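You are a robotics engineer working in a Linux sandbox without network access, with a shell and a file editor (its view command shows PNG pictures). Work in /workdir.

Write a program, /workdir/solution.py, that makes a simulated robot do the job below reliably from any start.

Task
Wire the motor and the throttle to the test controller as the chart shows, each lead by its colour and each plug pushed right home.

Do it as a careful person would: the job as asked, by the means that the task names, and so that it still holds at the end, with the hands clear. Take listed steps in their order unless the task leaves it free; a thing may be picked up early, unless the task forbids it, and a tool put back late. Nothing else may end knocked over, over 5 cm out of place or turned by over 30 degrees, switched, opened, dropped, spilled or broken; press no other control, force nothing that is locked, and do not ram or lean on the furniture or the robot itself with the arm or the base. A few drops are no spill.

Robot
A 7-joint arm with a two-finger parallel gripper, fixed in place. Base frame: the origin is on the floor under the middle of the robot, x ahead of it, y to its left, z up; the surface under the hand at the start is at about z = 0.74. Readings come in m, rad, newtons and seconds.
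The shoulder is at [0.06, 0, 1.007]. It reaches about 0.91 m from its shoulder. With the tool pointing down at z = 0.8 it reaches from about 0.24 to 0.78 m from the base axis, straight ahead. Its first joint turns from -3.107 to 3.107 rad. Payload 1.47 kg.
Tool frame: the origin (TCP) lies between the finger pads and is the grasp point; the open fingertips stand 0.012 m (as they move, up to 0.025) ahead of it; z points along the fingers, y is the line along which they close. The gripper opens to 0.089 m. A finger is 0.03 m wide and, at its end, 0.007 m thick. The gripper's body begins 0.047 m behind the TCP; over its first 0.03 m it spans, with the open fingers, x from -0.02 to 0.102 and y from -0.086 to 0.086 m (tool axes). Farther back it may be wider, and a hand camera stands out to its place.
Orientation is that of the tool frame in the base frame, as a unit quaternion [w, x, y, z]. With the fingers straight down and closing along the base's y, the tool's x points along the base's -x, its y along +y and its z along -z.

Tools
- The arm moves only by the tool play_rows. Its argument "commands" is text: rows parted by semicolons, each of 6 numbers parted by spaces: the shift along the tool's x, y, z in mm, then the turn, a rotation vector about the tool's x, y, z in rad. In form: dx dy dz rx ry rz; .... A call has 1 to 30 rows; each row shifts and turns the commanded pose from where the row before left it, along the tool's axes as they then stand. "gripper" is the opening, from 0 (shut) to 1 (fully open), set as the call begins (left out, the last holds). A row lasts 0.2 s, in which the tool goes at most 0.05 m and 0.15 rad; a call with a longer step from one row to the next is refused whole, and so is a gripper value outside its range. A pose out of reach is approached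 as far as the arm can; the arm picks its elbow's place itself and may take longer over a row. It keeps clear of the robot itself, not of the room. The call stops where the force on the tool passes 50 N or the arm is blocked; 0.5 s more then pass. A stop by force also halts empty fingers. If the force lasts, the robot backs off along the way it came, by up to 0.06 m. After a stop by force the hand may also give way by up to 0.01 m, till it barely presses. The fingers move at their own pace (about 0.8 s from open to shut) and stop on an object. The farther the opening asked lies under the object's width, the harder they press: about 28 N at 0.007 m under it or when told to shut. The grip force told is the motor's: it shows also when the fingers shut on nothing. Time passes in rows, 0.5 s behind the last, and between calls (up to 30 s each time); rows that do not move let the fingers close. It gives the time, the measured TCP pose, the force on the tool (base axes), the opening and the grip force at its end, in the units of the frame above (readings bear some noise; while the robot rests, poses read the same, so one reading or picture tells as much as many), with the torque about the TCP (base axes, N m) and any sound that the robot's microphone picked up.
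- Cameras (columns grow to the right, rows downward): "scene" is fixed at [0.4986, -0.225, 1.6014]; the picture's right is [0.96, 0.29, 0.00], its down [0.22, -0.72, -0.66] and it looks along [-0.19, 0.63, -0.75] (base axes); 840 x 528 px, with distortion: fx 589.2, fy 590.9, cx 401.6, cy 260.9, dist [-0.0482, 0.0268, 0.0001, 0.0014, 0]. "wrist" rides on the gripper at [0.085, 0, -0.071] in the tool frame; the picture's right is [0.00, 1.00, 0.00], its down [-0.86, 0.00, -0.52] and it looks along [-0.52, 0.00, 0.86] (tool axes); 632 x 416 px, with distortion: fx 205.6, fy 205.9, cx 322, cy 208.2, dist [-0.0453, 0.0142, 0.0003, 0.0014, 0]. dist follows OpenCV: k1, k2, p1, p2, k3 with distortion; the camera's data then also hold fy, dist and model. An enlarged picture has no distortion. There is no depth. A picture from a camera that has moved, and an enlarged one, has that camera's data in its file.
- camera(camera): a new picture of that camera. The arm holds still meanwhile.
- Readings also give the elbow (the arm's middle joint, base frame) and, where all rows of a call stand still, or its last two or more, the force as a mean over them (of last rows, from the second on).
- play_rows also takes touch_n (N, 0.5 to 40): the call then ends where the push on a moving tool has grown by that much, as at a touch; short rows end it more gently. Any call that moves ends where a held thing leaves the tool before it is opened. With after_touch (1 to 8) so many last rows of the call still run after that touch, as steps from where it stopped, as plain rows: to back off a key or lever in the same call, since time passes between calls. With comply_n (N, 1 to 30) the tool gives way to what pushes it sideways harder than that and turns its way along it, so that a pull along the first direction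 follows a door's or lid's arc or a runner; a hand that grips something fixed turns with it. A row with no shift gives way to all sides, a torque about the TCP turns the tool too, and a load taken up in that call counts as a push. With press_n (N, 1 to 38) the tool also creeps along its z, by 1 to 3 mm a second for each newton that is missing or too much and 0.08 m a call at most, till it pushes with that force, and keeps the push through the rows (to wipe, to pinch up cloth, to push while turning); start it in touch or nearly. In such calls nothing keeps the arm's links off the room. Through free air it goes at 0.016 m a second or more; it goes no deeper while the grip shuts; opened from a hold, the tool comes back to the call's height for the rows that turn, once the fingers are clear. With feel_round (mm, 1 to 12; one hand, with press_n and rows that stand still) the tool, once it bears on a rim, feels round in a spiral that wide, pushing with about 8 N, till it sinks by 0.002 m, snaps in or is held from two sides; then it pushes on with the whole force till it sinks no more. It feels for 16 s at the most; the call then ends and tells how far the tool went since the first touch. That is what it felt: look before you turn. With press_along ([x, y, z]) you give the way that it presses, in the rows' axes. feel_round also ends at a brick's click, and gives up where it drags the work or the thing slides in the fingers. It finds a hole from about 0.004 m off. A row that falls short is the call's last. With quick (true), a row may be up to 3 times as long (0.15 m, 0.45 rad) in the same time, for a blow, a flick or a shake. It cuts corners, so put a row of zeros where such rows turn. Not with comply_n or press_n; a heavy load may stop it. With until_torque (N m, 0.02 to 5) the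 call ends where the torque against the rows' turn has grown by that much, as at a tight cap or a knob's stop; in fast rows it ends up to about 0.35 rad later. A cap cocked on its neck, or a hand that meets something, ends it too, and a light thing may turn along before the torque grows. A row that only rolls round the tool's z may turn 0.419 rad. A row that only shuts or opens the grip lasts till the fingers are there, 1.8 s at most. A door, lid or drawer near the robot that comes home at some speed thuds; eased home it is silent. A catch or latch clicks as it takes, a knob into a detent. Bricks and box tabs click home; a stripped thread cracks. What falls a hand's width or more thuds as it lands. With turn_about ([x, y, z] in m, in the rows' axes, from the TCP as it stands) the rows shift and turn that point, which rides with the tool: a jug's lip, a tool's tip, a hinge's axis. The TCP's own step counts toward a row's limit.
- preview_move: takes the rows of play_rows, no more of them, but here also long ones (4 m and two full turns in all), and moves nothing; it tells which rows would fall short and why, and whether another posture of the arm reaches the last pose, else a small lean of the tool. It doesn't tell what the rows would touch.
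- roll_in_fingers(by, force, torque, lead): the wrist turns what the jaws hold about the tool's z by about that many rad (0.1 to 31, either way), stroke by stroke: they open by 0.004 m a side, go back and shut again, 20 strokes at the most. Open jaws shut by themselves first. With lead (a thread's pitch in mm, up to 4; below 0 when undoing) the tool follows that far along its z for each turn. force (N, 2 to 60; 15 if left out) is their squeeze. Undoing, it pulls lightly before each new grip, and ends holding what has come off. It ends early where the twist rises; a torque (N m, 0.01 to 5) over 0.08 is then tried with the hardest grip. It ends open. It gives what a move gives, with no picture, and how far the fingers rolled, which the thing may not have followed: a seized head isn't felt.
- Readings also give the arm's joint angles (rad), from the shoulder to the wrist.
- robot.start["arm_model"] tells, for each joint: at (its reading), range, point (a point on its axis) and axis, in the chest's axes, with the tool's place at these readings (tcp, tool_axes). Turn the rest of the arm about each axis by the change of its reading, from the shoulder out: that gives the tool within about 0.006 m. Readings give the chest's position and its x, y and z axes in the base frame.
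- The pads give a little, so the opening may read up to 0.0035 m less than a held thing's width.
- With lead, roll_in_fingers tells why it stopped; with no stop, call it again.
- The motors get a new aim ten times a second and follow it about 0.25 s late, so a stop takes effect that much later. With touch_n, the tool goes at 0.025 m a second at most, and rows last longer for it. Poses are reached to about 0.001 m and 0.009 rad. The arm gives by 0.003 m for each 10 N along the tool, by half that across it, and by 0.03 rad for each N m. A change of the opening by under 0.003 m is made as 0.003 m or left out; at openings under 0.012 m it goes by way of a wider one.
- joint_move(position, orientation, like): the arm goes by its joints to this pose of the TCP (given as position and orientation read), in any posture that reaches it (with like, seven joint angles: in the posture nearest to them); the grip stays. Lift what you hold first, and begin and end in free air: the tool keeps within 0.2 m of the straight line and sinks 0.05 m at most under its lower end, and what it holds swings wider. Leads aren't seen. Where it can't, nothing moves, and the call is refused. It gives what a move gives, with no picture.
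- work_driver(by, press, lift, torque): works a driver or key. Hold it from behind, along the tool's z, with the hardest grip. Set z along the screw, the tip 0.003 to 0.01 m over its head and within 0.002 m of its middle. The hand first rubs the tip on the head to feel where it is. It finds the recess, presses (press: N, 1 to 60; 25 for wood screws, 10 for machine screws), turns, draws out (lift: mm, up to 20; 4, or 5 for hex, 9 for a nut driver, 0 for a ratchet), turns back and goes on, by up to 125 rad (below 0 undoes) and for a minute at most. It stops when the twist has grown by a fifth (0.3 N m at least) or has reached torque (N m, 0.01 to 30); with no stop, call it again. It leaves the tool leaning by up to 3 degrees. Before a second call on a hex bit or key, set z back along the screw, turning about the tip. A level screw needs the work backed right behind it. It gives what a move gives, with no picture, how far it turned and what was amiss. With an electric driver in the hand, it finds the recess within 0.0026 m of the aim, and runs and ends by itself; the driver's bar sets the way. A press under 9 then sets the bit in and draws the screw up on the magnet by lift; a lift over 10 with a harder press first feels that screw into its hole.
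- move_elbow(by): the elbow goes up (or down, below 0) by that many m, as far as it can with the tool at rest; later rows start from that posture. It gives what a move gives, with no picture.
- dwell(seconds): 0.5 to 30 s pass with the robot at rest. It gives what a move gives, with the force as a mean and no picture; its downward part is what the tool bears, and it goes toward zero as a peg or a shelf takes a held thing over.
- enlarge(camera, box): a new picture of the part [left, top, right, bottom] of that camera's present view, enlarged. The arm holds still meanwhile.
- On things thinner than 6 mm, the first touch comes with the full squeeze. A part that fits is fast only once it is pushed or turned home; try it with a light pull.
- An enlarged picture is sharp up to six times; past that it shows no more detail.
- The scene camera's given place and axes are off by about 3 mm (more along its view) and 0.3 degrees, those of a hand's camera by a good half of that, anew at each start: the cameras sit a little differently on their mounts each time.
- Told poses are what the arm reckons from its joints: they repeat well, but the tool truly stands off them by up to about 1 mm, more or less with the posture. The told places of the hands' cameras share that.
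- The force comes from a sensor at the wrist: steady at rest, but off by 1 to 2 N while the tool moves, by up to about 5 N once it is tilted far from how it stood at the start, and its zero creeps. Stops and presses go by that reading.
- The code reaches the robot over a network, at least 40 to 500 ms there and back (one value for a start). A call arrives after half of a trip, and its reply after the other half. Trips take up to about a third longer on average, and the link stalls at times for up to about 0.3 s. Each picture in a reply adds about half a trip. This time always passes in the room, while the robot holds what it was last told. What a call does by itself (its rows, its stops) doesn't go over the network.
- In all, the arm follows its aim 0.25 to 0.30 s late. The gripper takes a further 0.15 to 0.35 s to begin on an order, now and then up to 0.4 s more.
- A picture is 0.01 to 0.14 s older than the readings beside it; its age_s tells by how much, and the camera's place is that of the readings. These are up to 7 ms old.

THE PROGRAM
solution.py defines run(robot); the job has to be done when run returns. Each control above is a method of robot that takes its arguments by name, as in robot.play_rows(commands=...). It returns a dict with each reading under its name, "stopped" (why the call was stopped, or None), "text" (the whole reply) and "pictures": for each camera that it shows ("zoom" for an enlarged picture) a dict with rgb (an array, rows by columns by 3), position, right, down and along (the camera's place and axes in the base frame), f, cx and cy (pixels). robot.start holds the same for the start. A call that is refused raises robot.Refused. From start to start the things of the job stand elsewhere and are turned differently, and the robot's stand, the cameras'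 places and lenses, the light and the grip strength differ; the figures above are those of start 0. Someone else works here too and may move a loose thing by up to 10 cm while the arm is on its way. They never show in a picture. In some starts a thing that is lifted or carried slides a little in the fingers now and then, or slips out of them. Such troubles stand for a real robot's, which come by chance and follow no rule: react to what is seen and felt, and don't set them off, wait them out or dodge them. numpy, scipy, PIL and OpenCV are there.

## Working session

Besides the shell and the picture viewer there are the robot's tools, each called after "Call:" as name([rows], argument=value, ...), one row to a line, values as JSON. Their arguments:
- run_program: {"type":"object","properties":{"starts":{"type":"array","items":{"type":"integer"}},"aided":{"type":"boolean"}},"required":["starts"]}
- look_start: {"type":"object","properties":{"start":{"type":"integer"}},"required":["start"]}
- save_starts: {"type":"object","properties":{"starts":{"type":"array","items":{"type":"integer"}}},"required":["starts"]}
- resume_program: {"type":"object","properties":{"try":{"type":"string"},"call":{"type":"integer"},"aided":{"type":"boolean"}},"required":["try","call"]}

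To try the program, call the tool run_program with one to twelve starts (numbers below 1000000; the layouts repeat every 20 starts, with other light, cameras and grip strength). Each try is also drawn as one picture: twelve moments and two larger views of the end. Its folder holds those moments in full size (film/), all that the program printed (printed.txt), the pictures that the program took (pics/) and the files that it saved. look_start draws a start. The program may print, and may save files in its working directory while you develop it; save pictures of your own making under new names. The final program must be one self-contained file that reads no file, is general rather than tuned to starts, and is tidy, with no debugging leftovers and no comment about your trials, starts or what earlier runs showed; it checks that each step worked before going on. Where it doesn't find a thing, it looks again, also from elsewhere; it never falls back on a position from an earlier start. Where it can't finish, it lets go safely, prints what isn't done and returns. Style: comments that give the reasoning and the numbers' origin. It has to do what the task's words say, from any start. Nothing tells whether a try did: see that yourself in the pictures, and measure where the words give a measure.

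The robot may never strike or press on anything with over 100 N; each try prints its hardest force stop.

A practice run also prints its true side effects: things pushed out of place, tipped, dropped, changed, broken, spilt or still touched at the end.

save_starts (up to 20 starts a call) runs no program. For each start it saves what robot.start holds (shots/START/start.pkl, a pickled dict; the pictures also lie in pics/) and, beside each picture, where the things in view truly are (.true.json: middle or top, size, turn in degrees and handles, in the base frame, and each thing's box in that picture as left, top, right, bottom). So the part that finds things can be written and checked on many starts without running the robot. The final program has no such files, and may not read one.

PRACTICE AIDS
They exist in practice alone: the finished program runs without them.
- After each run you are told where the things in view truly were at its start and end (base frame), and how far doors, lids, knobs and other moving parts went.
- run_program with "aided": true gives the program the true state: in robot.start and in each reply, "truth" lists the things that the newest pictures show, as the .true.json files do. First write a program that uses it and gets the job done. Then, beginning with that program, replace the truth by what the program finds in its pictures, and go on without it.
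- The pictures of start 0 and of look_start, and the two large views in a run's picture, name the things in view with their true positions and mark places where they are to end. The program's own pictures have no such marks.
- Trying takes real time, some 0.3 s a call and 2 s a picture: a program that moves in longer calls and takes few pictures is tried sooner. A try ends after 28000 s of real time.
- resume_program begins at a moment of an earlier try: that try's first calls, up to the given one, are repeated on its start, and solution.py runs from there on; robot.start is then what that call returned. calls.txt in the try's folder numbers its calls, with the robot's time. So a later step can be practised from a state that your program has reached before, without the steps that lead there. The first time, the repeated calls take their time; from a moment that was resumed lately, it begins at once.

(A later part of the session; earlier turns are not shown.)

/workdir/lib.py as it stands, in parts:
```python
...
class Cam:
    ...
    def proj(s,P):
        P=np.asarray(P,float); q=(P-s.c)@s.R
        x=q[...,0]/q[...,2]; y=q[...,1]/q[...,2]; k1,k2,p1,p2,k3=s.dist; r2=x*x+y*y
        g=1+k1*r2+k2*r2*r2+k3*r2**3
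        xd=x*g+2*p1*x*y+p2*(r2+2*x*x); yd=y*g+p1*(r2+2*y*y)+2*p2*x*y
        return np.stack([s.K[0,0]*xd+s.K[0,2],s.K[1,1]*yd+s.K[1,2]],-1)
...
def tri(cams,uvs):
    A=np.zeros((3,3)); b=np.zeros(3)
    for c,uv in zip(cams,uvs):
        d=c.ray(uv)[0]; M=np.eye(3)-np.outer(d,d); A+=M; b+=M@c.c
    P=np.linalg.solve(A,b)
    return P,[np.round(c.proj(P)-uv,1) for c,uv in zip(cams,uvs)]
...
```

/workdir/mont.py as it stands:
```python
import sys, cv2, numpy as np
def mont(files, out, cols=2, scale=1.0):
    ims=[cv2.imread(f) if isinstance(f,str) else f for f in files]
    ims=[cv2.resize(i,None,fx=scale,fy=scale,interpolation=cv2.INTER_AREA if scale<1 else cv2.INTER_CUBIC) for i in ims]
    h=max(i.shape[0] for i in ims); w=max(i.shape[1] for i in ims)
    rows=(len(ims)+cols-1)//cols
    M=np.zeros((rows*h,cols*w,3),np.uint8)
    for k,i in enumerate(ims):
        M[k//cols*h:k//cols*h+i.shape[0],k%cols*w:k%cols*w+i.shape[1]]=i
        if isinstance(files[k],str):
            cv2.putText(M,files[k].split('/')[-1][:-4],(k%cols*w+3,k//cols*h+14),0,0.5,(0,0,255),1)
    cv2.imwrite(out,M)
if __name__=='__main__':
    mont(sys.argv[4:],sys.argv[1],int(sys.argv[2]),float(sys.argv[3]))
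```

```bash
cd /workdir; cat > tmp/geo.py <<'EOF'
import sys; sys.path.insert(0,'/workdir')
from lib import *
rows=pickle.load(open('tmp/rows.pkl','rb'))
def frame(s):
    r=rows[s,'wrist'] or rows[s,'scene']; y=np.radians(45 if r[2]>20 else 0)
    n=np.array([np.cos(y),np.sin(y),0]); l=np.array([n[1],-n[0],0]); o=r[1]*[1,1,0]+[0,0,0.74]
    return o,np.column_stack([l,n,[0,0,1]])
def cam(s):
    c=Cam(pickle.load(open(f'shots/{s}/start.pkl','rb'))['pictures']['scene']); o,F=frame(s)
    c.c=(c.c-o)@F; c.R=F.T@c.R; return c
if __name__=='__main__':
    pts={'axle top':[(0,(435,127)),(3,(426,120)),(4,(270,257)),(5,(410,201)),(16,(431,206)),(14,(243,253))],
    'knob top':[(0,(547,302)),(3,(507,294)),(5,(534,300)),(16,(601,295)),(14,(390,175)),(10,(610,302))],
    'chart BR':[(0,(614,276)),(3,(628,285)),(5,(727,303)),(16,(764,282)),(14,(331,167)),(10,(665,241)),(13,(697,268))],
    'chart BL':[(0,(486,132)),(3,(499,140)),(5,(510,246)),(16,(505,245)),(14,(170,269)),(10,(487,147)),(13,(497,171))],
    'chart TR':[(0,(749,122)),(3,(748,152)),(5,(822,89)),(16,(814,83)),(14,(243,18)),(10,(762,73)),(13,(800,79))],
    'motor FLB':[(4,(276,360)),(14,(257,385)),(8,(213,376)),(17,(275,361))],
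    'motor BLT':[(4,(218,294)),(14,(178,314)),(8,(168,278)),(17,(208,295))],
    'thr FRB':[(0,(526,370)),(5,(512,399)),(16,(592,392)),(10,(600,379)),(13,(585,374))],
    'thr BRT':[(0,(606,313)),(5,(607,305)),(16,(672,303)),(10,(664,297)),(13,(645,281))],
    }
    for n,o in pts.items():
        p,e=tri([cam(s) for s,_ in o],[np.array(u,float) for _,u in o]); print(n,p.round(3),np.abs(e).max(1))
    ims=[]
    for s in (3,12):
        c=cam(s); a,b=np.meshgrid(np.arange(-0.3,0.3,0.0006),np.arange(0.16,-0.03,-0.0006))
        for z in (0.095,):
            uv=c.proj(np.dstack([a,b,a*0+z])).astype(np.float32); ims.append(cv2.remap(c.rgb,uv[...,0],uv[...,1],cv2.INTER_CUBIC))
    c=cam(1); a,b=np.meshgrid(np.arange(-0.3,0.3,0.0006),np.arange(0.18,-0.01,-0.0006))
    uv=c.proj(np.dstack([a,a*0+0.06,b])).astype(np.float32); ims.append(cv2.remap(c.rgb,uv[...,0],uv[...,1],cv2.INTER_CUBIC))
    cv2.imwrite('tmp/a.png',np.vstack(ims)[:,:,::-1])
EOF
python3 tmp/geo.py
```

```text
axle top [-0.164  0.077  0.175] [4.  5.8 2.7 2.6 4.  4.6]
knob top [0.238 0.054 0.11 ] [1.9 6.5 1.2 2.7 1.5 4.1]
chart BR [0.281 0.263 0.088] [43.7  6.1 52.4 44.3 20.5 31.5 13.2]
chart BL [-0.172  0.263  0.079] [19.  15.  18.3  4.   5.1 16.7 22.2]
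chart TR [0.271 0.426 0.363] [46.8  4.3 48.5 18.6  5.7 40.3 29.1]
motor FLB [-0.26  -0.004  0.004] [1.2 4.  0.5 1.9]
motor BLT [-0.264  0.144  0.097] [1.6 2.  2.8 2. ]
thr FRB [0.283 0.002 0.008] [2.2 5.2 2.2 5.5 3.2]
thr BRT [0.287 0.136 0.104] [4.7 1.5 2.6 2.4 7.5]
```

View /workdir/tmp/a.png

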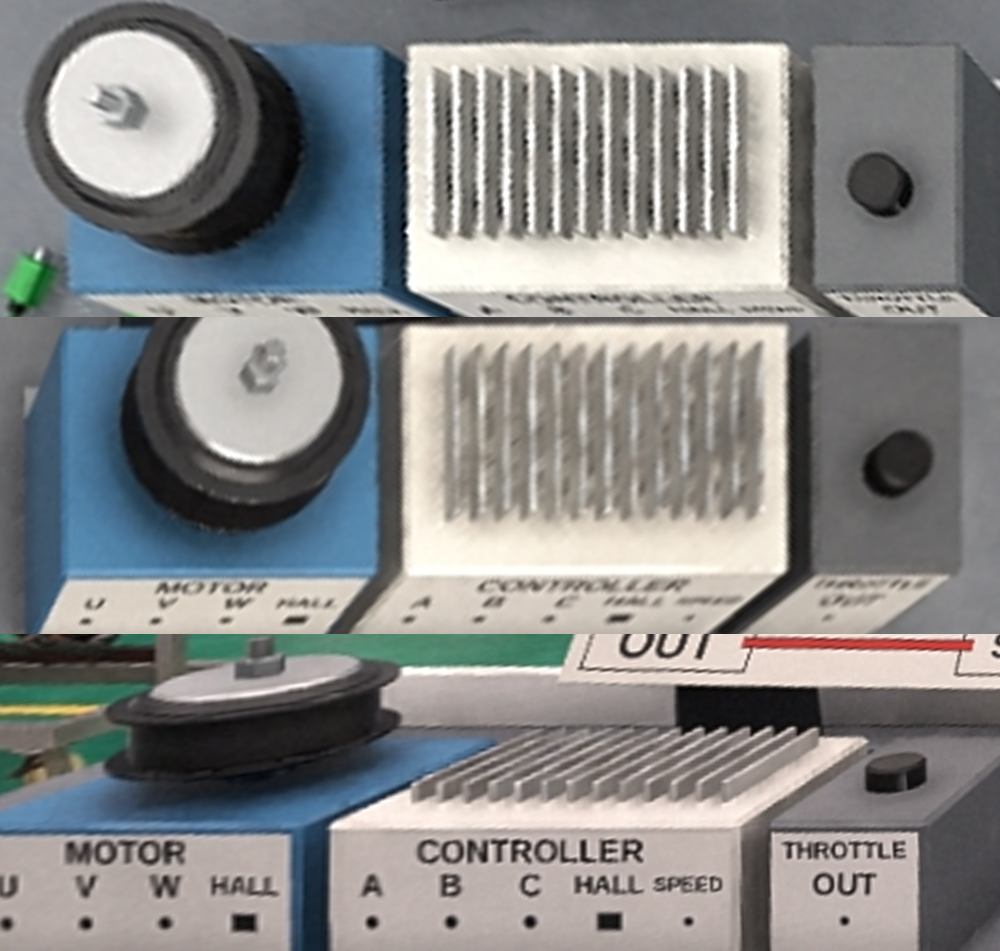

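```bash
cd /workdir; mkdir -p src
cat > src/a_core.py <<'EOF'
import cv2
import numpy as np
from scipy import ndimage
from scipy.optimize import least_squares
from scipy.spatial import cKDTree
from scipy.spatial.transform import Rotation

rad = np.radians
UP = np.array([0.0, 0.0, 1.0])
BENCH_Z = 0.74

SOCKETS = {"U": -0.232, "V": -0.188, "W": -0.144, "motor HALL": -0.100, "A": -0.030, "B": 0.014,
           "C": 0.058, "HALL": 0.102, "SPEED": 0.146, "OUT": 0.232}
SOCKET_H = 0.040
CAMERA_AT = np.array([0.085, 0.0, -0.071])


def turn(vector):
    return Rotation.from_rotvec(vector).as_matrix()


def turn_vector(matrix):
    return Rotation.from_matrix(matrix).as_rotvec()


def heading(yaw):
    return np.array([np.cos(yaw), np.sin(yaw), 0.0])


def wrap(angle):
    return (angle + np.pi) % (2 * np.pi) - np.pi


def hand_axes(yaw, lean):
    """Tool axes with the camera side facing `yaw` and the fingers leaning that way by `lean`."""
    x = heading(yaw) * np.cos(lean) + UP * np.sin(lean)
    z = heading(yaw) * np.sin(lean) - UP * np.cos(lean)
    return np.column_stack([x, np.cross(z, x), z])


class View:
    """One picture with its camera model."""

    def __init__(self, picture):
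        self.rgb = np.asarray(picture["rgb"])
        self.at = np.array(picture["position"], float)
        u, _, vt = np.linalg.svd(np.column_stack([picture["right"], picture["down"], picture["along"]]))
        self.axes = u @ vt
        self.f = np.array([picture["f"], picture.get("fy", picture["f"])], float)
        self.centre = np.array([picture["cx"], picture["cy"]], float)
        self.dist = np.array(picture.get("dist", np.zeros(5)), float)
        self.size = np.array(self.rgb.shape[1::-1])

    def pixels(self, points):
        q = (np.asarray(points, float) - self.at) @ self.axes
        depth = np.maximum(q[..., 2], 1e-4)
        x, y = q[..., 0] / depth, q[..., 1] / depth
        k1, k2, p1, p2, k3 = self.dist
        r2 = np.minimum(x * x + y * y, 6.0)
        gain = 1 + r2 * (k1 + r2 * (k2 + r2 * k3))
        return np.stack([x * gain + 2 * p1 * x * y + p2 * (r2 + 2 * x * x),
                         y * gain + p1 * (r2 + 2 * y * y) + 2 * p2 * x * y], -1) * self.f + self.centre

    def rays(self, pixels):
        matrix = np.array([[self.f[0], 0, self.centre[0]], [0, self.f[1], self.centre[1]], [0, 0, 1]])
        flat = cv2.undistortPointsIter(np.asarray(pixels, float).reshape(-1, 1, 2), matrix, self.dist,
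                                       None, None, (3, 30, 1e-9)).reshape(-1, 2)
        return np.c_[flat, np.ones(len(flat))] @ self.axes.T

    def on_plane(self, pixels, point, normal=UP):
        rays = self.rays(pixels)
        return self.at + rays * (((point - self.at) @ normal) / (rays @ normal))[:, None]

    def sample(self, points, image):
        return sample(image, self.pixels(points))


def sample(image, pixels):
    """Bilinear values of a float image at an array of pixels; NaN outside."""
    grid = np.asarray(pixels, np.float32)
    flat = grid.reshape(-1, grid.shape[-2], 2) if grid.ndim > 1 else grid.reshape(1, 1, 2)
    values = cv2.remap(image, flat, None, cv2.INTER_LINEAR, borderValue=(np.nan,) * 4)
    return values.reshape(grid.shape[:-1] + image.shape[2:])


class Row:
    """Frame of the three boxes: s to the right along their fronts, n into them, h up from the bench."""

    def __init__(self, origin, yaw):
        self.origin, self.yaw = np.array(origin, float), yaw
        self.normal = heading(yaw)
        self.axes = np.column_stack([np.cross(self.normal, UP), self.normal, UP])

    def base(self, local):
        return self.origin + np.asarray(local, float) @ self.axes.T

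    def local(self, points):
        return (np.asarray(points, float) - self.origin) @ self.axes

    def socket(self, name):
        return self.base([SOCKETS[name], 0.0, SOCKET_H])


def dark_spots(view):
    """Pixels that are darker than a whole ring round them, at three ring sizes."""
    light = np.log(view.rgb.astype(np.float32).mean(2) + 12)
    depth = np.zeros_like(light)
    for size in (5, 9, 15):
        disc = cv2.getStructuringElement(cv2.MORPH_ELLIPSE, (size, size))
        ring = disc - cv2.erode(disc, np.ones((3, 3), np.uint8), borderValue=0)
        smooth = cv2.GaussianBlur(light, (0, 0), size / 8)
        depth = np.maximum(depth, cv2.erode(smooth, ring) - smooth)
    v, u = np.nonzero((depth == cv2.dilate(depth, np.ones((7, 7)))) & (depth > 0.15))
    return np.c_[u, v].astype(float), light


def find_row(view):
    """(number of holes seen, Row) for the best match of the socket pattern, or (0, None)."""
    spots, light = dark_spots(view)
    if len(spots) < 5:
        return 0, None
    points = view.on_plane(spots, UP * (BENCH_Z + SOCKET_H))
    reach = np.hypot(points[:, 0], points[:, 1])
    keep = (view.rays(spots)[:, 2] < -0.05) & (reach > 0.3) & (reach < 1.1)
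    spots, points = spots[keep], points[keep]
    if len(spots) < 5:
        return 0, None
    along = np.array(list(SOCKETS.values()))
    apart = np.linalg.norm(points[:, None] - points[None], axis=2)
    guesses = []
    for i in range(len(along)):
        for j in range(i + 3, len(along)):
            span = along[j] - along[i]
            a, b = np.nonzero(abs(apart - span) < 0.004 + 0.025 * span)
            step = (points[b] - points[a]) / span
            middle = points[a] - step * along[i]
            normal = np.cross(UP, step)
            faces_us = (np.sum(normal * middle, 1) > 0.25) & (np.sum(normal * (middle - view.at), 1) > 0)
            guesses.append(np.c_[middle, step][faces_us])
    guesses = np.vstack(guesses)
    if not len(guesses):
        return 0, None
    holes = guesses[:, None, :3] + along[None, :, None] * guesses[:, None, 3:]
    miss = cKDTree(spots).query(view.pixels(holes))[0]
    best = (0, None)
    for k in np.argsort(-(miss < 2.2).sum(1))[:60]:
        # The labels form the same pattern, but only the holes have plain panel all the way below them.
        below = np.array([view.sample(holes[k] - UP * drop, light) for drop in np.arange(0.01, 0.031, 0.005)])
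        good = (miss[k] < 2.2) & (below.min(0) - view.sample(holes[k], light) > 0.2) & (np.ptp(below, axis=0) < 0.25)
        score = good.sum() - 0.05 * miss[k][good].sum()
        if score > best[0]:
            best = (score, Row(guesses[k, :3] - UP * SOCKET_H, np.arctan2(guesses[k, 3], -guesses[k, 4])))
    return best


class Arm:
    """Moves in the base frame. Each move is reckoned from the measured pose, so errors don't add up."""

    def __init__(self, robot):
        self.robot = robot
        self.lens = View(robot.start["pictures"]["wrist"])
        self.note(robot.start)
        # The wrist camera's axes in the tool frame.
        self.mount = self.axes.T @ self.lens.axes

    def note(self, reply):
        self.reply = reply
        self.at = np.array(reply["position"], float)
        w, x, y, z = reply["orientation"]
        self.axes = Rotation.from_quat([x, y, z, w]).as_matrix()
        self.force = np.array(reply["wrist_force"], float)
        self.width = reply["grip_width"]
        self.joints = np.array(reply["joint angles"], float)
        return reply

    def rows(self, path, step):
        rows, at, axes = [], self.at, self.axes
        for goal, goal_axes in path:
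            spin = turn_vector(axes.T @ goal_axes)
            count = int(max(1, np.ceil(np.linalg.norm(goal - at) / step), np.ceil(np.linalg.norm(spin) / 0.13)))
            for k in range(count):
                shift = (goal - at) @ axes @ turn(spin * k / count) / count
                rows.append(np.r_[shift * 1000, spin / count])
            at, axes = goal, goal_axes
        return rows

    def play(self, rows, **options):
        for first in range(0, len(rows), 30):
            text = "; ".join(" ".join("%.5f" % v for v in row) for row in rows[first:first + 30])
            if self.note(self.robot.play_rows(commands=text, **options))["stopped"]:
                break
        return self.reply["stopped"]

    def go(self, at, axes=None, step=0.035, **options):
        return self.play(self.rows([(np.array(at, float), self.axes if axes is None else axes)], step), **options)

    def rest(self, count=1, **options):
        return self.play([np.zeros(6)] * count, **options)

    def grip(self, width):
        return self.rest(gripper=min(1.0, width / 0.089))

    def look(self, point=None, zoom=1.0):
        """A wrist picture, enlarged round a point of the room."""
        if point is None:
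            return View(self.robot.camera(camera="wrist")["pictures"]["wrist"])
        self.lens.at, self.lens.axes = self.at + self.axes @ CAMERA_AT, self.axes @ self.mount
        half = self.lens.size / zoom / 2
        middle = np.clip(self.lens.pixels(point), half, self.lens.size - half)
        box = [int(round(v)) for v in np.r_[middle - half, middle + half]]
        return View(self.robot.enlarge(camera="wrist", box=box)["pictures"]["zoom"])
EOF
cat > src/z_log.py <<'EOF'

# ---- development logger ----
import pickle as _pk, time as _tm, traceback as _tb
class _Log:
    def __init__(s, r):
        s._r=r; s.start=r.start; s.Refused=r.Refused; s._f=open('out.txt','w'); s._p=open('log.pkl','wb'); s._n=0
        _pk.dump(('start',{},r.start),s._p)
    def __getattr__(s,name):
        fn=getattr(s._r,name)
        def call(**kw):
            t=_tm.time()
            try: o=fn(**kw)
            except s.Refused as e:
                _pk.dump((name,kw,str(e)),s._p); print('REFUSED',name,e,file=s._f,flush=True); raise
            s._n+=1
            _pk.dump((name,kw,o),s._p); s._p.flush()
            k={a:(b if a!='commands' else '%d rows'%(b.count(';')+1)) for a,b in kw.items()}
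            if 'position' in o and name not in ('camera','enlarge'):
                known=('time_s','position','orientation','wrist_force','torque','grip_width','grasp_force','joint','elbow','chest')
                extra=' | '.join(l for l in o['text'].split('\n') if not l.startswith(known))
                print('#%d t=%.1f %s p=%s F=%s T=%s w=%.4f g=%s J=%s %s (%.1fs)'%(s._n,o['time_s'],k,o['position'],o['wrist_force'],o['torque'],o['grip_width'],o['grasp_force'],[round(j,2) for j in o['joint angles']],extra,_tm.time()-t),file=s._f,flush=True)
            else: print('#%d %s %s %s'%(s._n,name,k,o['text'][:200] if name=='preview_move' else ''),file=s._f,flush=True)
            return o
        return call
_run=run
def run(robot):
    global say
    L=_Log(robot)
    def say(*a): print('   >',*a,file=L._f,flush=True)
    try: _run(L)
    except Exception: print(_tb.format_exc()); print(_tb.format_exc(),file=L._f,flush=True)
EOF
cat > dev.py <<'EOF'
import pickle, sys, numpy as np, cv2
sys.path.insert(0,'/workdir')
def load(run):
    import glob
    d=glob.glob('/workdir/runs/%03d_*'%run)[0]; out=[]
    with open(d+'/log.pkl','rb') as f:
        while True:
            try: out.append(pickle.load(f))
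            except EOFError: return out
def parts(*names):
    ns={'say':print}
    for n in names: exec(compile(open('/workdir/src/'+n+'.py').read(),n+'.py','exec'),ns)
    return ns
EOF
cat > tmp/e1.py <<'EOF'
def run(robot):
    arm=Arm(robot)
    sc,row=max((find_row(View(robot.start['pictures'][c])) for c in ('wrist','scene')),key=lambda r:r[0])
    say(sc,row.origin,np.degrees(row.yaw))
    # roll to flipped
    az=np.arctan2(arm.at[1],arm.at[0]-0.06)
    d=(az-row.yaw)-arm.joints[6]; n=int(np.ceil(abs(d)/0.4))
    arm.play([np.r_[0,0,0,0,0,d/n]]*n)
    def station(s,n,h,yaw,lean):
        R=hand_axes(row.yaw+rad(yaw),rad(lean)); arm.go(row.base([s,n,h])-R@CAMERA_AT,R); arm.rest()
    station(0,-0.12,0.36,0,15); arm.look()
    for s in (-0.15,0.15):
        station(s,-0.09,0.33,0,8); arm.look(); arm.look(row.base([s,-0.1,0]),1.7)
    for s,n,h,yaw,lean in [(0.2,-0.09,0.2,0,20),(0.1,-0.09,0.2,0,20),(0,-0.09,0.2,0,20),(-0.1,-0.09,0.2,0,20),(-0.2,-0.09,0.2,0,20),
            (-0.2,-0.13,0.19,-35,35),(-0.12,-0.13,0.19,35,35),(-0.15,-0.14,0.19,0,45),(0,-0.14,0.19,0,45),(0.15,-0.14,0.19,0,45),(0.1,-0.13,0.19,-35,35),(0.2,-0.13,0.19,35,35)]:
        station(s,n,h,yaw,lean); arm.look(row.base([s-0.13*np.tan(rad(yaw))*0.5,0,0.04]),2.2)
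    station(0,-0.05,0.36,0,20)
    station(0,-0.05,0.40,0,50); arm.look()
    arm.robot.enlarge(camera='wrist',box=[160,0,480,80])
EOF
cat src/a_core.py tmp/e1.py src/z_log.py > solution.py
```

```text
(no output)
```

Call:
run_program(starts=[5,7], aided=true)

```text
start 5: the program ran to its end; ended at 79 s after 54 calls; force stops 0; side effects: none; picture: runs/005_start5/film.png
truly, at the start (base frame, m): yellow lead middle [0.285, 0.357, 0.743]; yellow plug middle [0.341, 0.467, 0.747], turned -46.0 degrees; yellow plug middle [0.397, 0.41, 0.747], turned -46.0 degrees; green lead middle [0.162, 0.544, 0.743]; green plug middle [0.263, 0.616, 0.747], turned -73.0 degrees; green plug middle [0.286, 0.54, 0.747], turned -73.0 degrees; blue lead middle [0.381, 0.227, 0.743]; blue plug middle [0.456, 0.325, 0.747], turned -56.0 degrees; blue plug middle [0.501, 0.258, 0.747], turned -56.0 degrees; white lead middle [0.49, 0.194, 0.743]; white plug middle [0.591, 0.273, 0.747], turned -75.0 degrees; white plug middle [0.612, 0.196, 0.747], turned -75.0 degrees; red lead middle [0.647, 0.078, 0.743]; red plug middle [0.739, 0.164, 0.747], turned -66.0 degrees; red plug middle [0.772, 0.091, 0.747], turned -66.0 degrees
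truly, at the end (base frame, m): yellow lead middle [0.285, 0.357, 0.743]; yellow plug middle [0.341, 0.467, 0.747], turned -46.0 degrees; yellow plug middle [0.397, 0.41, 0.747], turned -46.0 degrees; green lead middle [0.162, 0.544, 0.743]; green plug middle [0.263, 0.616, 0.747], turned -73.0 degrees; green plug middle [0.286, 0.54, 0.747], turned -73.0 degrees; blue lead middle [0.381, 0.227, 0.743]; blue plug middle [0.456, 0.325, 0.747], turned -56.0 degrees; blue plug middle [0.501, 0.258, 0.747], turned -56.0 degrees; white lead middle [0.49, 0.194, 0.743]; white plug middle [0.591, 0.273, 0.747], turned -75.0 degrees; white plug middle [0.612, 0.196, 0.747], turned -75.0 degrees; red lead middle [0.647, 0.078, 0.743]; red plug middle [0.739, 0.164, 0.747], turned -66.0 degrees; red plug middle [0.772, 0.091, 0.747], turned -66.0 degrees; wiring chart middle [0.866, 0.54, 0.928], turned -41.0 degrees

start 7: the program ran to its end; ended at 54 s after 54 calls; force stops 0; side effects: none; picture: runs/005_start7/film.png
truly, at the start (base frame, m): yellow lead middle [0.141, 0.421, 0.75]; yellow plug middle [0.197, 0.509, 0.747], turned -46.0 degrees; yellow plug middle [0.253, 0.452, 0.747], turned -46.0 degrees; green lead middle [0.031, 0.408, 0.741]; green plug middle [0.084, 0.521, 0.747], turned -44.0 degrees; green plug middle [0.141, 0.464, 0.747], turned -44.0 degrees; blue lead middle [0.264, 0.279, 0.743]; blue plug middle [0.323, 0.388, 0.747], turned -47.0 degrees; blue plug middle [0.377, 0.33, 0.747], turned -47.0 degrees; white lead middle [0.377, 0.209, 0.743]; white plug middle [0.449, 0.311, 0.747], turned -54.0 degrees; white plug middle [0.496, 0.246, 0.747], turned -54.0 degrees; red lead middle [0.569, 0.094, 0.743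]; red plug middle [0.584, 0.219, 0.747], turned -26.0 degrees; red plug middle [0.656, 0.185, 0.747], turned -26.0 degrees
truly, at the end (base frame, m): yellow lead middle [0.141, 0.421, 0.75]; yellow plug middle [0.197, 0.509, 0.747], turned -46.0 degrees; yellow plug middle [0.253, 0.452, 0.747], turned -46.0 degrees; green lead middle [0.031, 0.408, 0.741]; green plug middle [0.084, 0.521, 0.747], turned -44.0 degrees; green plug middle [0.141, 0.464, 0.747], turned -44.0 degrees; blue lead middle [0.264, 0.279, 0.743]; blue plug middle [0.323, 0.388, 0.747], turned -47.0 degrees; blue plug middle [0.377, 0.33, 0.747], turned -47.0 degrees; white lead middle [0.377, 0.209, 0.743]; white plug middle [0.449, 0.311, 0.747], turned -54.0 degrees; white plug middle [0.496, 0.246, 0.747], turned -54.0 degrees; red lead middle [0.569, 0.094, 0.743]; red plug middle [0.584, 0.219, 0.747], turned -26.0 degrees; red plug middle [0.656, 0.185, 0.747], turned -26.0 degrees; wiring chart middle [0.68, 0.638, 0.928], turned -44.0 degrees
```

```bash
cd /workdir; grep -v -E "'1 rows'|enlarge|camera" runs/005_start5/out.txt | sed -E 's/ F=.* J=/ J=/' | cut -c1-220; P=runs/005_start7/pics; ls $P | grep png | tr '\n' ' '; L=($(ls $P/*.png)); python3 mont.py tmp/a.png 3 0.9 ${L[2]} ${L[3]} ${L[4]} ${L[7]} ${L[11]} ${L[12]} ${L[14]} ${L[19]} ${L[20]}
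```

```text
   > 8.748685126528846 [0.5275677 0.3864305 0.74     ] 46.153590109198866
#1 t=1.9 {'commands': '5 rows'} p=[0.4705, 0.0751, 1.0776] J=[1.1, -0.31, -0.78, 1.94, -0.22, 1.43, -0.84]  (1.2s)
#2 t=4.3 {'commands': '6 rows'} p=[0.3993, 0.2543, 1.0091] J=[1.12, -0.41, -0.45, 2.36, -0.18, 0.9, -0.03]  (1.6s)
#5 t=8.3 {'commands': '5 rows'} p=[0.3054, 0.3715, 0.9883] J=[1.23, -0.2, -0.22, 2.22, -0.08, 0.98, 0.25]  (1.4s)
#9 t=14.9 {'commands': '9 rows'} p=[0.5214, 0.1651, 0.9892] J=[1.0, -0.05, -0.67, 2.06, 0.04, 1.0, -0.5]  (2.6s)
#13 t=20.8 {'commands': '5 rows'} p=[0.5717, 0.1434, 0.8441] J=[0.84, 0.29, -0.61, 2.21, 0.75, 0.51, -1.16]  (1.5s)
#16 t=24.6 {'commands': '3 rows'} p=[0.4984, 0.2119, 0.8439] J=[1.05, 0.13, -0.59, 2.42, 0.58, 0.33, -0.84]  (1.2s)
#19 t=28.2 {'commands': '3 rows'} p=[0.4266, 0.2821, 0.8434] J=[1.22, 0.03, -0.55, 2.55, 0.27, 0.23, -0.38]  (1.1s)
#22 t=31.9 {'commands': '3 rows'} p=[0.3551, 0.3507, 0.8446] J=[1.32, 0.01, -0.45, 2.57, -0.1, 0.21, 0.16]  (1.0s)
#25 t=35.6 {'commands': '3 rows'} p=[0.2824, 0.4202, 0.8441] J=[1.43, 0.07, -0.34, 2.49, -0.3, 0.27, 0.56]  (1.3s)
#28 t=40.2 {'commands': '6 rows'} p=[0.2656, 0.4267, 0.8239] J=[1.83, 0.2, -0.58, 2.4, -1.04, 0.51, 2.0]  (1.9s)
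#31 t=45.5 {'commands': '10 rows'} p=[0.3462, 0.3474, 0.8231] J=[-0.31, 0.51, 1.04, 2.19, -3.08, -0.24, 2.25]  (2.3s)
#34 t=49.6 {'commands': '5 rows'} p=[0.3156, 0.3818, 0.8188] J=[-0.29, 0.28, 1.21, 2.53, -2.41, 0.39, 2.34]  (1.7s)
#37 t=53.9 {'commands': '5 rows'} p=[0.4227, 0.2787, 0.82] J=[-0.78, 0.47, 1.25, 2.46, -2.79, 0.22, 2.23]  (1.4s)
#40 t=58.0 {'commands': '5 rows'} p=[0.5314, 0.175, 0.8192] J=[-0.92, 0.73, 1.05, 2.18, -2.7, -0.03, 1.72]  (1.3s)
#43 t=62.2 {'commands': '5 rows'} p=[0.481, 0.2183, 0.8232] J=[-0.63, 0.26, 1.03, 2.45, -1.81, 0.3, 1.85]  (1.5s)
#46 t=67.3 {'commands': '10 rows'} p=[0.5773, 0.1246, 0.8232] J=[-0.12, 0.83, 0.04, 1.43, -2.43, -0.98, 1.2]  (2.0s)
#49 t=72.3 {'commands': '9 rows'} p=[0.4529, 0.3096, 1.0042] J=[0.93, 0.32, -0.4, 1.52, -2.9, -0.99, 2.81]  (2.2s)
#51 t=76.0 {'commands': '5 rows'} p=[0.4933, 0.3502, 1.0289] J=[0.87, 0.07, -0.4, 1.94, -2.39, -0.39, 2.24]  (1.5s)
000_scene.png 000_wrist.png 005_wrist.png 008_wrist.png 009_zoom.png 013_wrist.png 014_zoom.png 017_zoom.png 021_zoom.png 024_zoom.png 028_zoom.png 031_zoom.png 035_zoom.png 038_zoom.png 042_zoom.png 045_zoom.png 049_zoom.png 052_zoom.png 056_zoom.png 062_wrist.png 063_zoom.png 
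```

View /workdir/tmp/a.png

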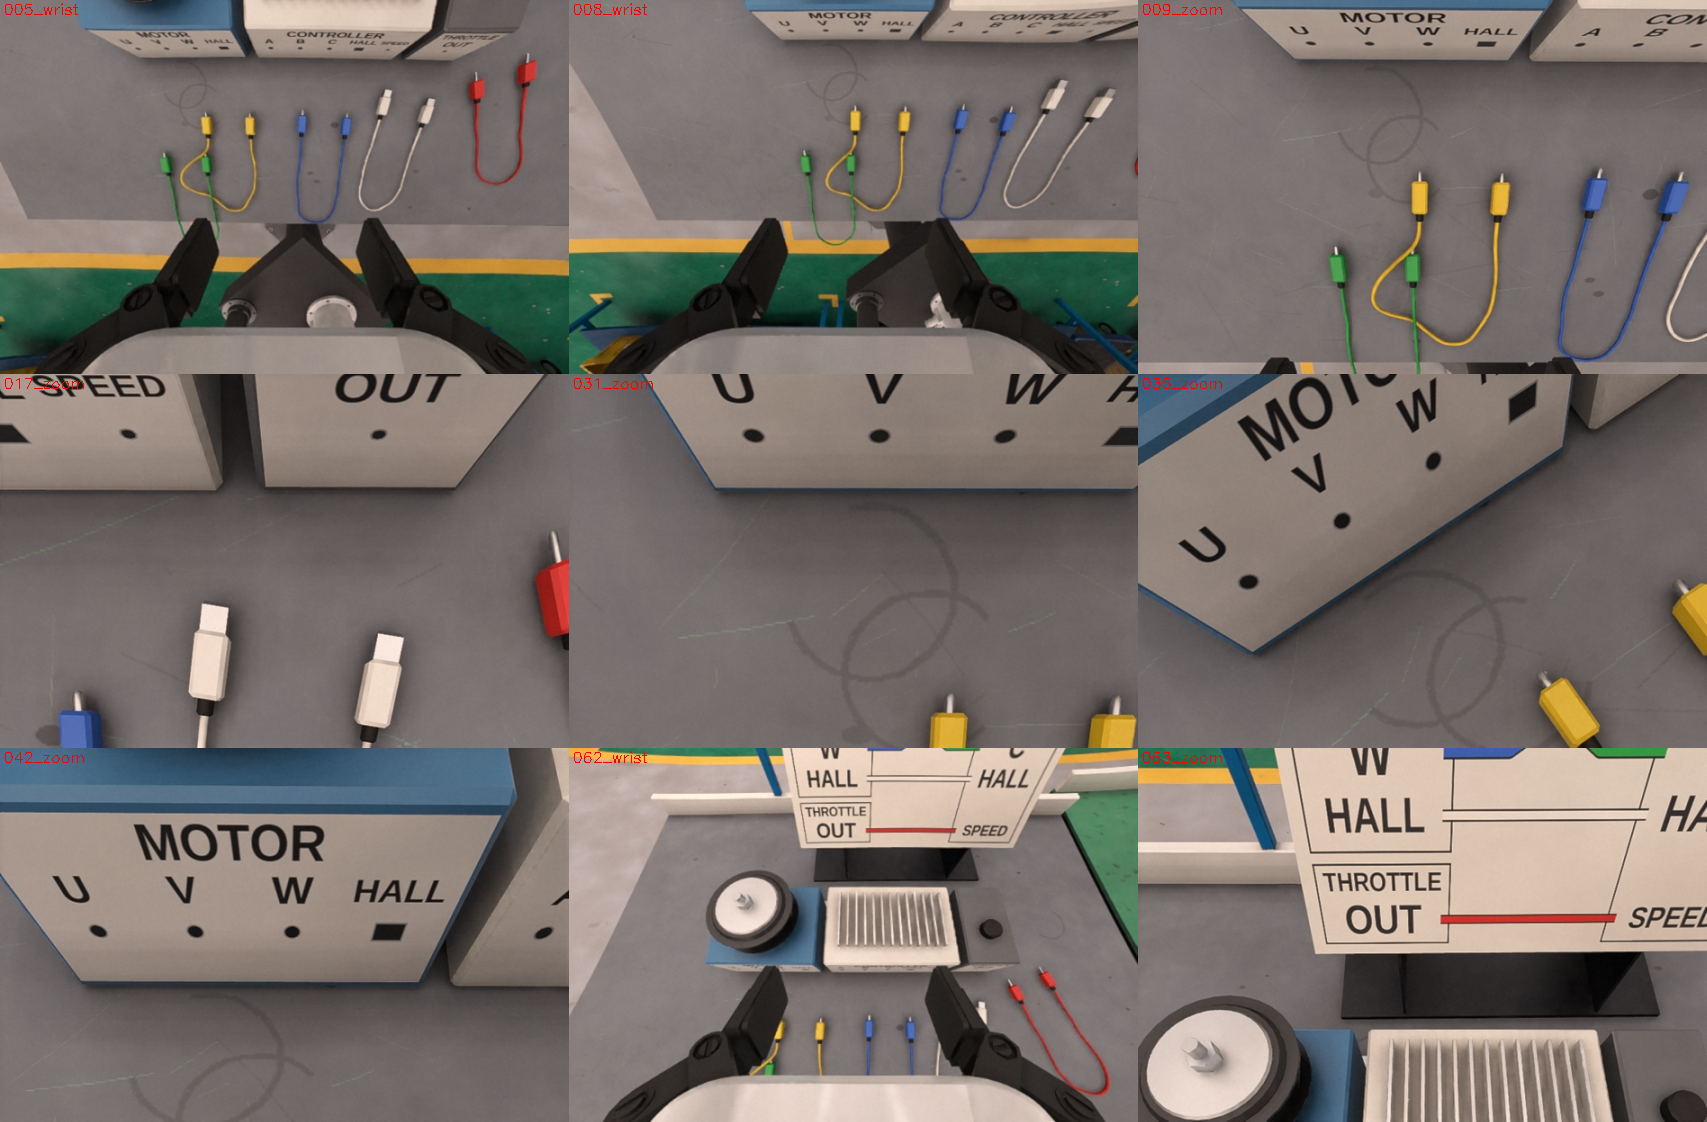

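```bash
cd /workdir; cat > tmp/ba.py <<'EOF'
from dev import *
globals().update(parts('a_core'))
def hole(view,row,name,res=0.0002,half=0.011):
    s,h=np.meshgrid(np.arange(-half,half+1e-6,res),np.arange(-half,half+1e-6,res))
    pts=row.socket(name)+s[...,None]*row.axes[:,0]+h[...,None]*UP
    g=view.sample(pts,view.rgb.astype(np.float32).mean(2))
    if np.isnan(g).any(): return None
    panel=np.percentile(g,60)
    lab,n=ndimage.label(g<0.72*panel)
    best=None
    for k in range(1,n+1):
        m=lab==k
        if m[0].any() or m[-1].any() or m[:,0].any() or m[:,-1].any(): continue
        a=m.sum()*res*res*1e6
        if a<10: continue
        w=np.clip((0.85*panel-g)/(0.25*panel),0,1)*ndimage.binary_dilation(m,iterations=5)
        p=(pts*w[...,None]).sum((0,1))/w.sum()
        d=np.linalg.norm(p-row.socket(name))
        if best is None or d<best[0]: best=(d,view.pixels(p),a)
    return best
for d in ('runs/005_start5','runs/005_start7'):
    f=open(d+'/log.pkl','rb'); log=[]
    try:
        while True: log.append(pickle.load(f))
    except EOFError: pass
    views=[View(list(o['pictures'].values())[0]) for n,k,o in log if n in('camera','enlarge')]
    sc,row=find_row(views[0]); print(sc,row.origin,np.degrees(row.yaw))
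    obs=[]
    for i,v in enumerate(views[5:17]):
        for n in SOCKETS:
            b=hole(v,row,n)
            if b: obs.append((i,v,n,b[1],b[2]))
    names=list(SOCKETS)
    def res(x,obs,free):
        r=Row(row.origin+x[:3],row.yaw+x[3]); out=[]
        for i,v,n,uv,a in obs:
            P=r.socket(n)+(r.axes@x[10:].reshape(-1,3)[names.index(n)] if free else 0)
            q=turn(x[7:10]).T@((P-v.at)@v.axes-x[4:7])
            out+=list((q[:2]/q[2]-(uv-v.centre)/v.f)*q[2]*1000)
        return np.r_[out,x[4:7]*1000*0.1/2,x[7:10]/0.003*0.1,x[10:]*1000*0.02]
    for sel,free in ((range(12),0),(range(12),1),(range(5),0),(range(7),0)):
        o=[k for k in obs if k[0] in sel]
        s=least_squares(res,np.zeros(40),args=(o,free),loss='soft_l1',f_scale=0.2,x_scale=0.001)
        x=s.x; e=s.fun[:2*len(o)].reshape(-1,2)
        print(len(o),'origin',(row.origin+x[:3]).round(4),np.degrees(row.yaw+x[3]).round(2),'cam',(x[4:7]*1000).round(2),np.degrees(x[7:10]).round(2),'rms',e.std(0).round(3))
        if free: print((x[10:].reshape(-1,3)*1000).round(2).T)
        if len(sel)==12 and free: print([ (i,e[[k[0]==i for k in o]].mean(0).round(2).tolist()) for i in sel])
    print({n:round(np.median([k[4] for k in obs if k[2]==n]),1) for n in names})
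EOF
PYTHONPATH=. python3 tmp/ba.py; cat > tmp/wh.py <<'EOF'
from dev import *
from lib import *
log=pickle.load(open('runs/004_start5/log.pkl','rb'))
c=Cam(log[-1][1]['pictures']['zoom']); print(c.c)
cv2.imwrite('tmp/a.png',c.rgb[:,:,::-1])
EOF
PYTHONPATH=. python3 tmp/wh.py
```

```text
Traceback (most recent call last):
  File "/workdir/tmp/ba.py", line 1, in <module>
    from dev import *
  File "/workdir/dev.py", line 1, in <module>
    import pickle, sys, numpy as np, cv2
ModuleNotFoundError: No module named 'cv2'
Traceback (most recent call last):
  File "/workdir/tmp/wh.py", line 1, in <module>
    from dev import *
  File "/workdir/dev.py", line 1, in <module>
    import pickle, sys, numpy as np, cv2
ModuleNotFoundError: No module named 'cv2'
```

View /workdir/tmp/a.png

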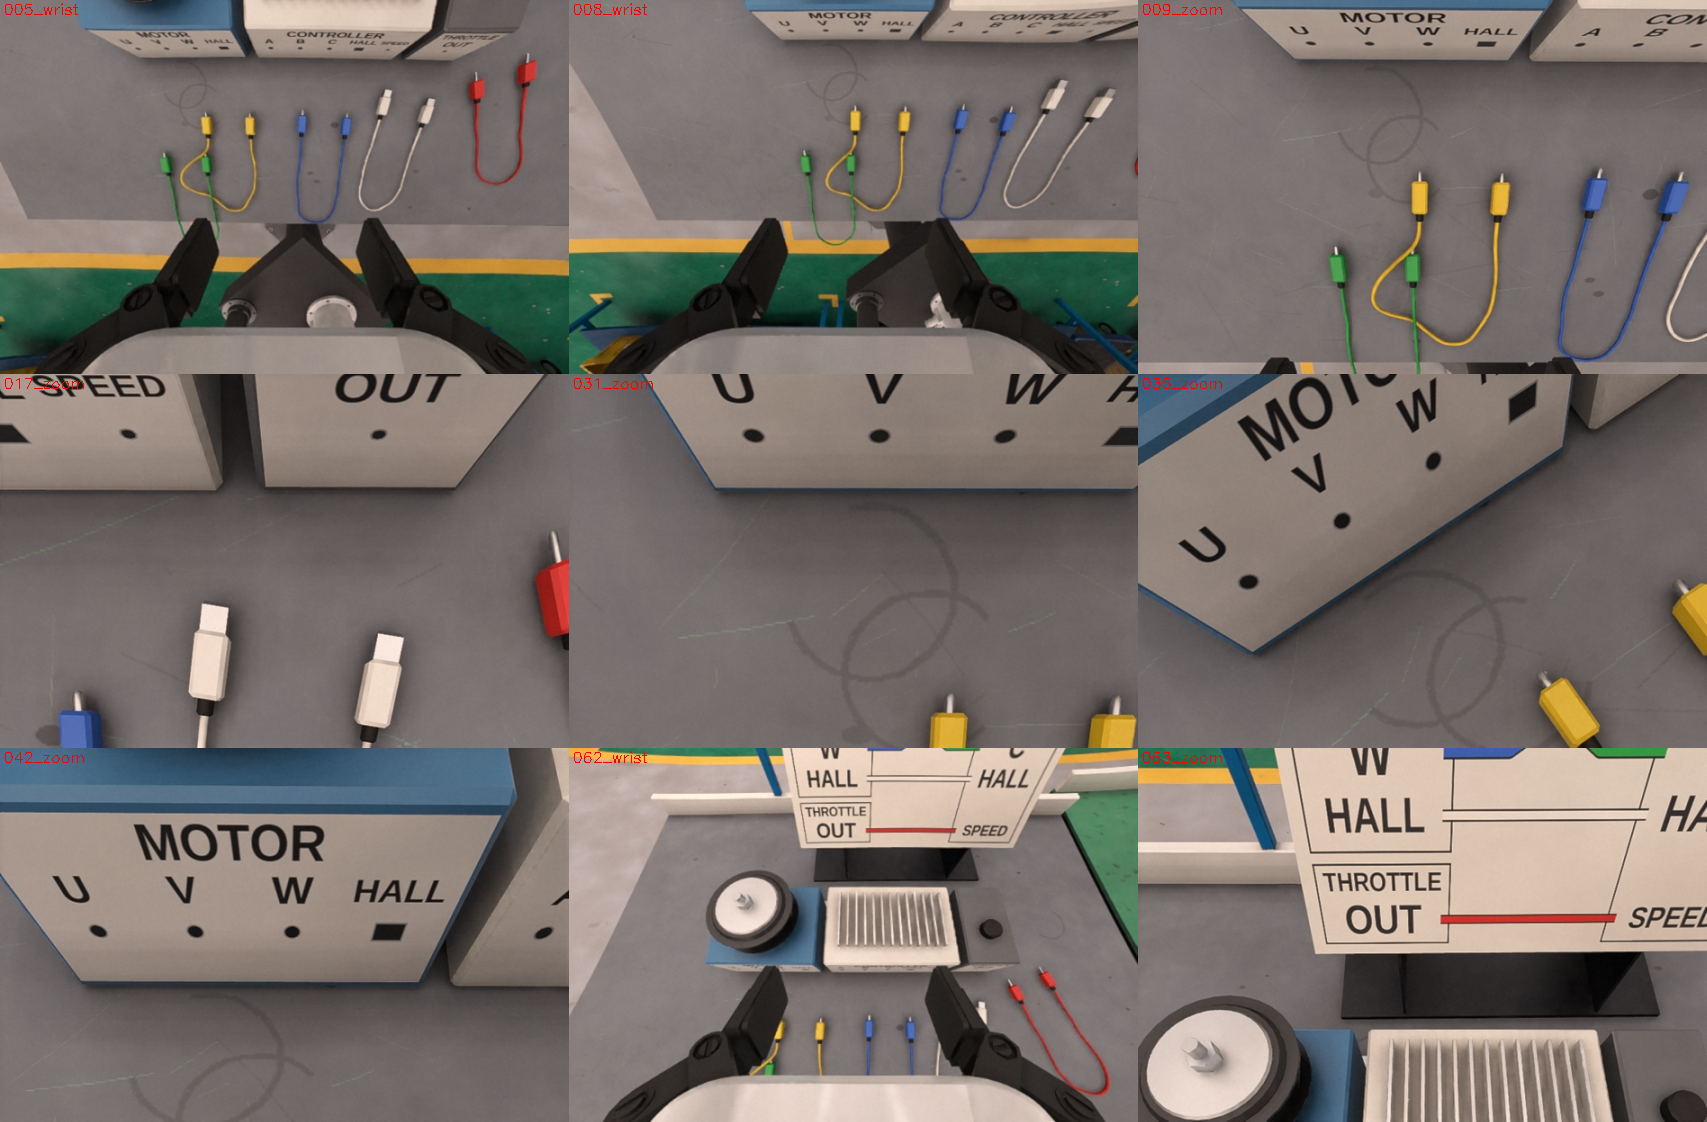

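```bash
cd /workdir; echo $PYTHONPATH; cp dev.py lib.py tmp/; rm tmp/dev.py tmp/lib.py; ln -s ../dev.py tmp/dev.py; ln -s ../lib.py tmp/lib.py; python3 tmp/ba.py; python3 tmp/wh.py
```

```text
8.828514893803467 [0.5237794  0.41007396 0.74      ] 45.07706540935703
32 origin [0.524  0.4083 0.7418] 45.03 cam [-1.13  0.8  -1.37] [-0.07  0.42  0.38] rms [0.569 0.321]
32 origin [0.5242 0.4078 0.7428] 45.49 cam [-2.19  0.75 -1.94] [-0.03  0.7   0.57] rms [0.219 0.175]
[[ 1.74 -0.03 -0.95 -0.98  0.14 -0.32 -0.08 -0.16 -0.22  0.89]
 [-1.42 -1.05  0.23  2.06  0.7   0.48  0.52 -0.35  0.02 -1.17]
 [ 3.01  2.31  0.83 -1.26 -0.39 -0.36 -1.02 -0.33 -1.43 -1.21]]
[(0, [-0.27, -0.27]), (1, [-0.16, 0.1]), (2, [-0.15, -0.01]), (3, [-0.11, 0.09]), (4, [nan, nan]), (5, [-0.06, -0.07]), (6, [-0.21, 0.11]), (7, [0.09, -0.04]), (8, [0.21, 0.02]), (9, [0.15, 0.04]), (10, [0.14, 0.06]), (11, [0.17, -0.2])]
10 origin [0.5255 0.4089 0.7399] 44.97 cam [ 1.43 -0.38 -0.04] [-0.   -0.16  0.01] rms [0.382 0.17 ]
15 origin [0.524  0.4084 0.741 ] 44.96 cam [-2.58  1.67 -1.23] [0.01 0.6  0.69] rms [0.459 0.165]
{'U': np.float64(40.2), 'V': np.float64(39.9), 'W': np.float64(40.0), 'motor HALL': np.float64(131.5), 'A': np.float64(40.4), 'B': np.float64(40.7), 'C': np.float64(40.3), 'HALL': np.float64(131.3), 'SPEED': np.float64(21.0), 'OUT': np.float64(21.1)}
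9.693036987967387 [0.38258002 0.48423457 0.74      ] 45.22106651370551
38 origin [0.3822 0.4804 0.7369] 45.04 cam [ 1.63 -1.54  4.43] [-0.51  0.08  0.14] rms [0.73  0.243]
38 origin [0.3822 0.4804 0.7366] 45.07 cam [ 1.65 -0.73  4.28] [-0.41  0.07  0.16] rms [0.171 0.371]
[[-0.8  -0.84 -0.9  -0.79  0.33  0.44  0.35  0.3   0.39  1.54]
 [ 0.04  0.05 -0.24  0.31  0.04  0.2  -0.35 -0.26 -0.14  0.35]
 [ 0.39  0.11  0.4  -0.37 -0.14 -0.28  0.27  0.14  0.02 -0.56]]
[(0, [-0.46, -0.16]), (1, [-0.19, 0.24]), (2, [0.0, 0.04]), (3, [0.08, -0.01]), (4, [0.05, -0.05]), (5, [0.09, 0.1]), (6, [0.09, -1.13]), (7, [-0.07, 0.13]), (8, [-0.03, -0.01]), (9, [0.22, 0.0]), (10, [-0.11, -0.5]), (11, [-0.01, 0.31])]
14 origin [0.3814 0.482  0.7428] 45.05 cam [ 0.04  0.57 -0.62] [-0.    0.    0.08] rms [0.848 0.073]
20 origin [0.3823 0.4796 0.7354] 45.04 cam [0.21 0.17 7.18] [0.07 0.59 0.6 ] rms [0.754 0.115]
{'U': np.float64(41.7), 'V': np.float64(42.5), 'W': np.float64(42.6), 'motor HALL': np.float64(140.9), 'A': np.float64(43.1), 'B': np.float64(43.4), 'C': np.float64(43.4), 'HALL': np.float64(140.9), 'SPEED': np.float64(23.1), 'OUT': np.float64(23.5)}
[ 0.8233 -0.5056  1.1135]/workdir/tmp/ba.py:47: RuntimeWarning: Mean of empty slice.
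  if len(sel)==12 and free: print([ (i,e[[k[0]==i for k in o]].mean(0).round(2).tolist()) for i in sel])
numpy/_core/_methods.py:136: RuntimeWarning: invalid value encountered in divide
  ret = um.true_divide(
```

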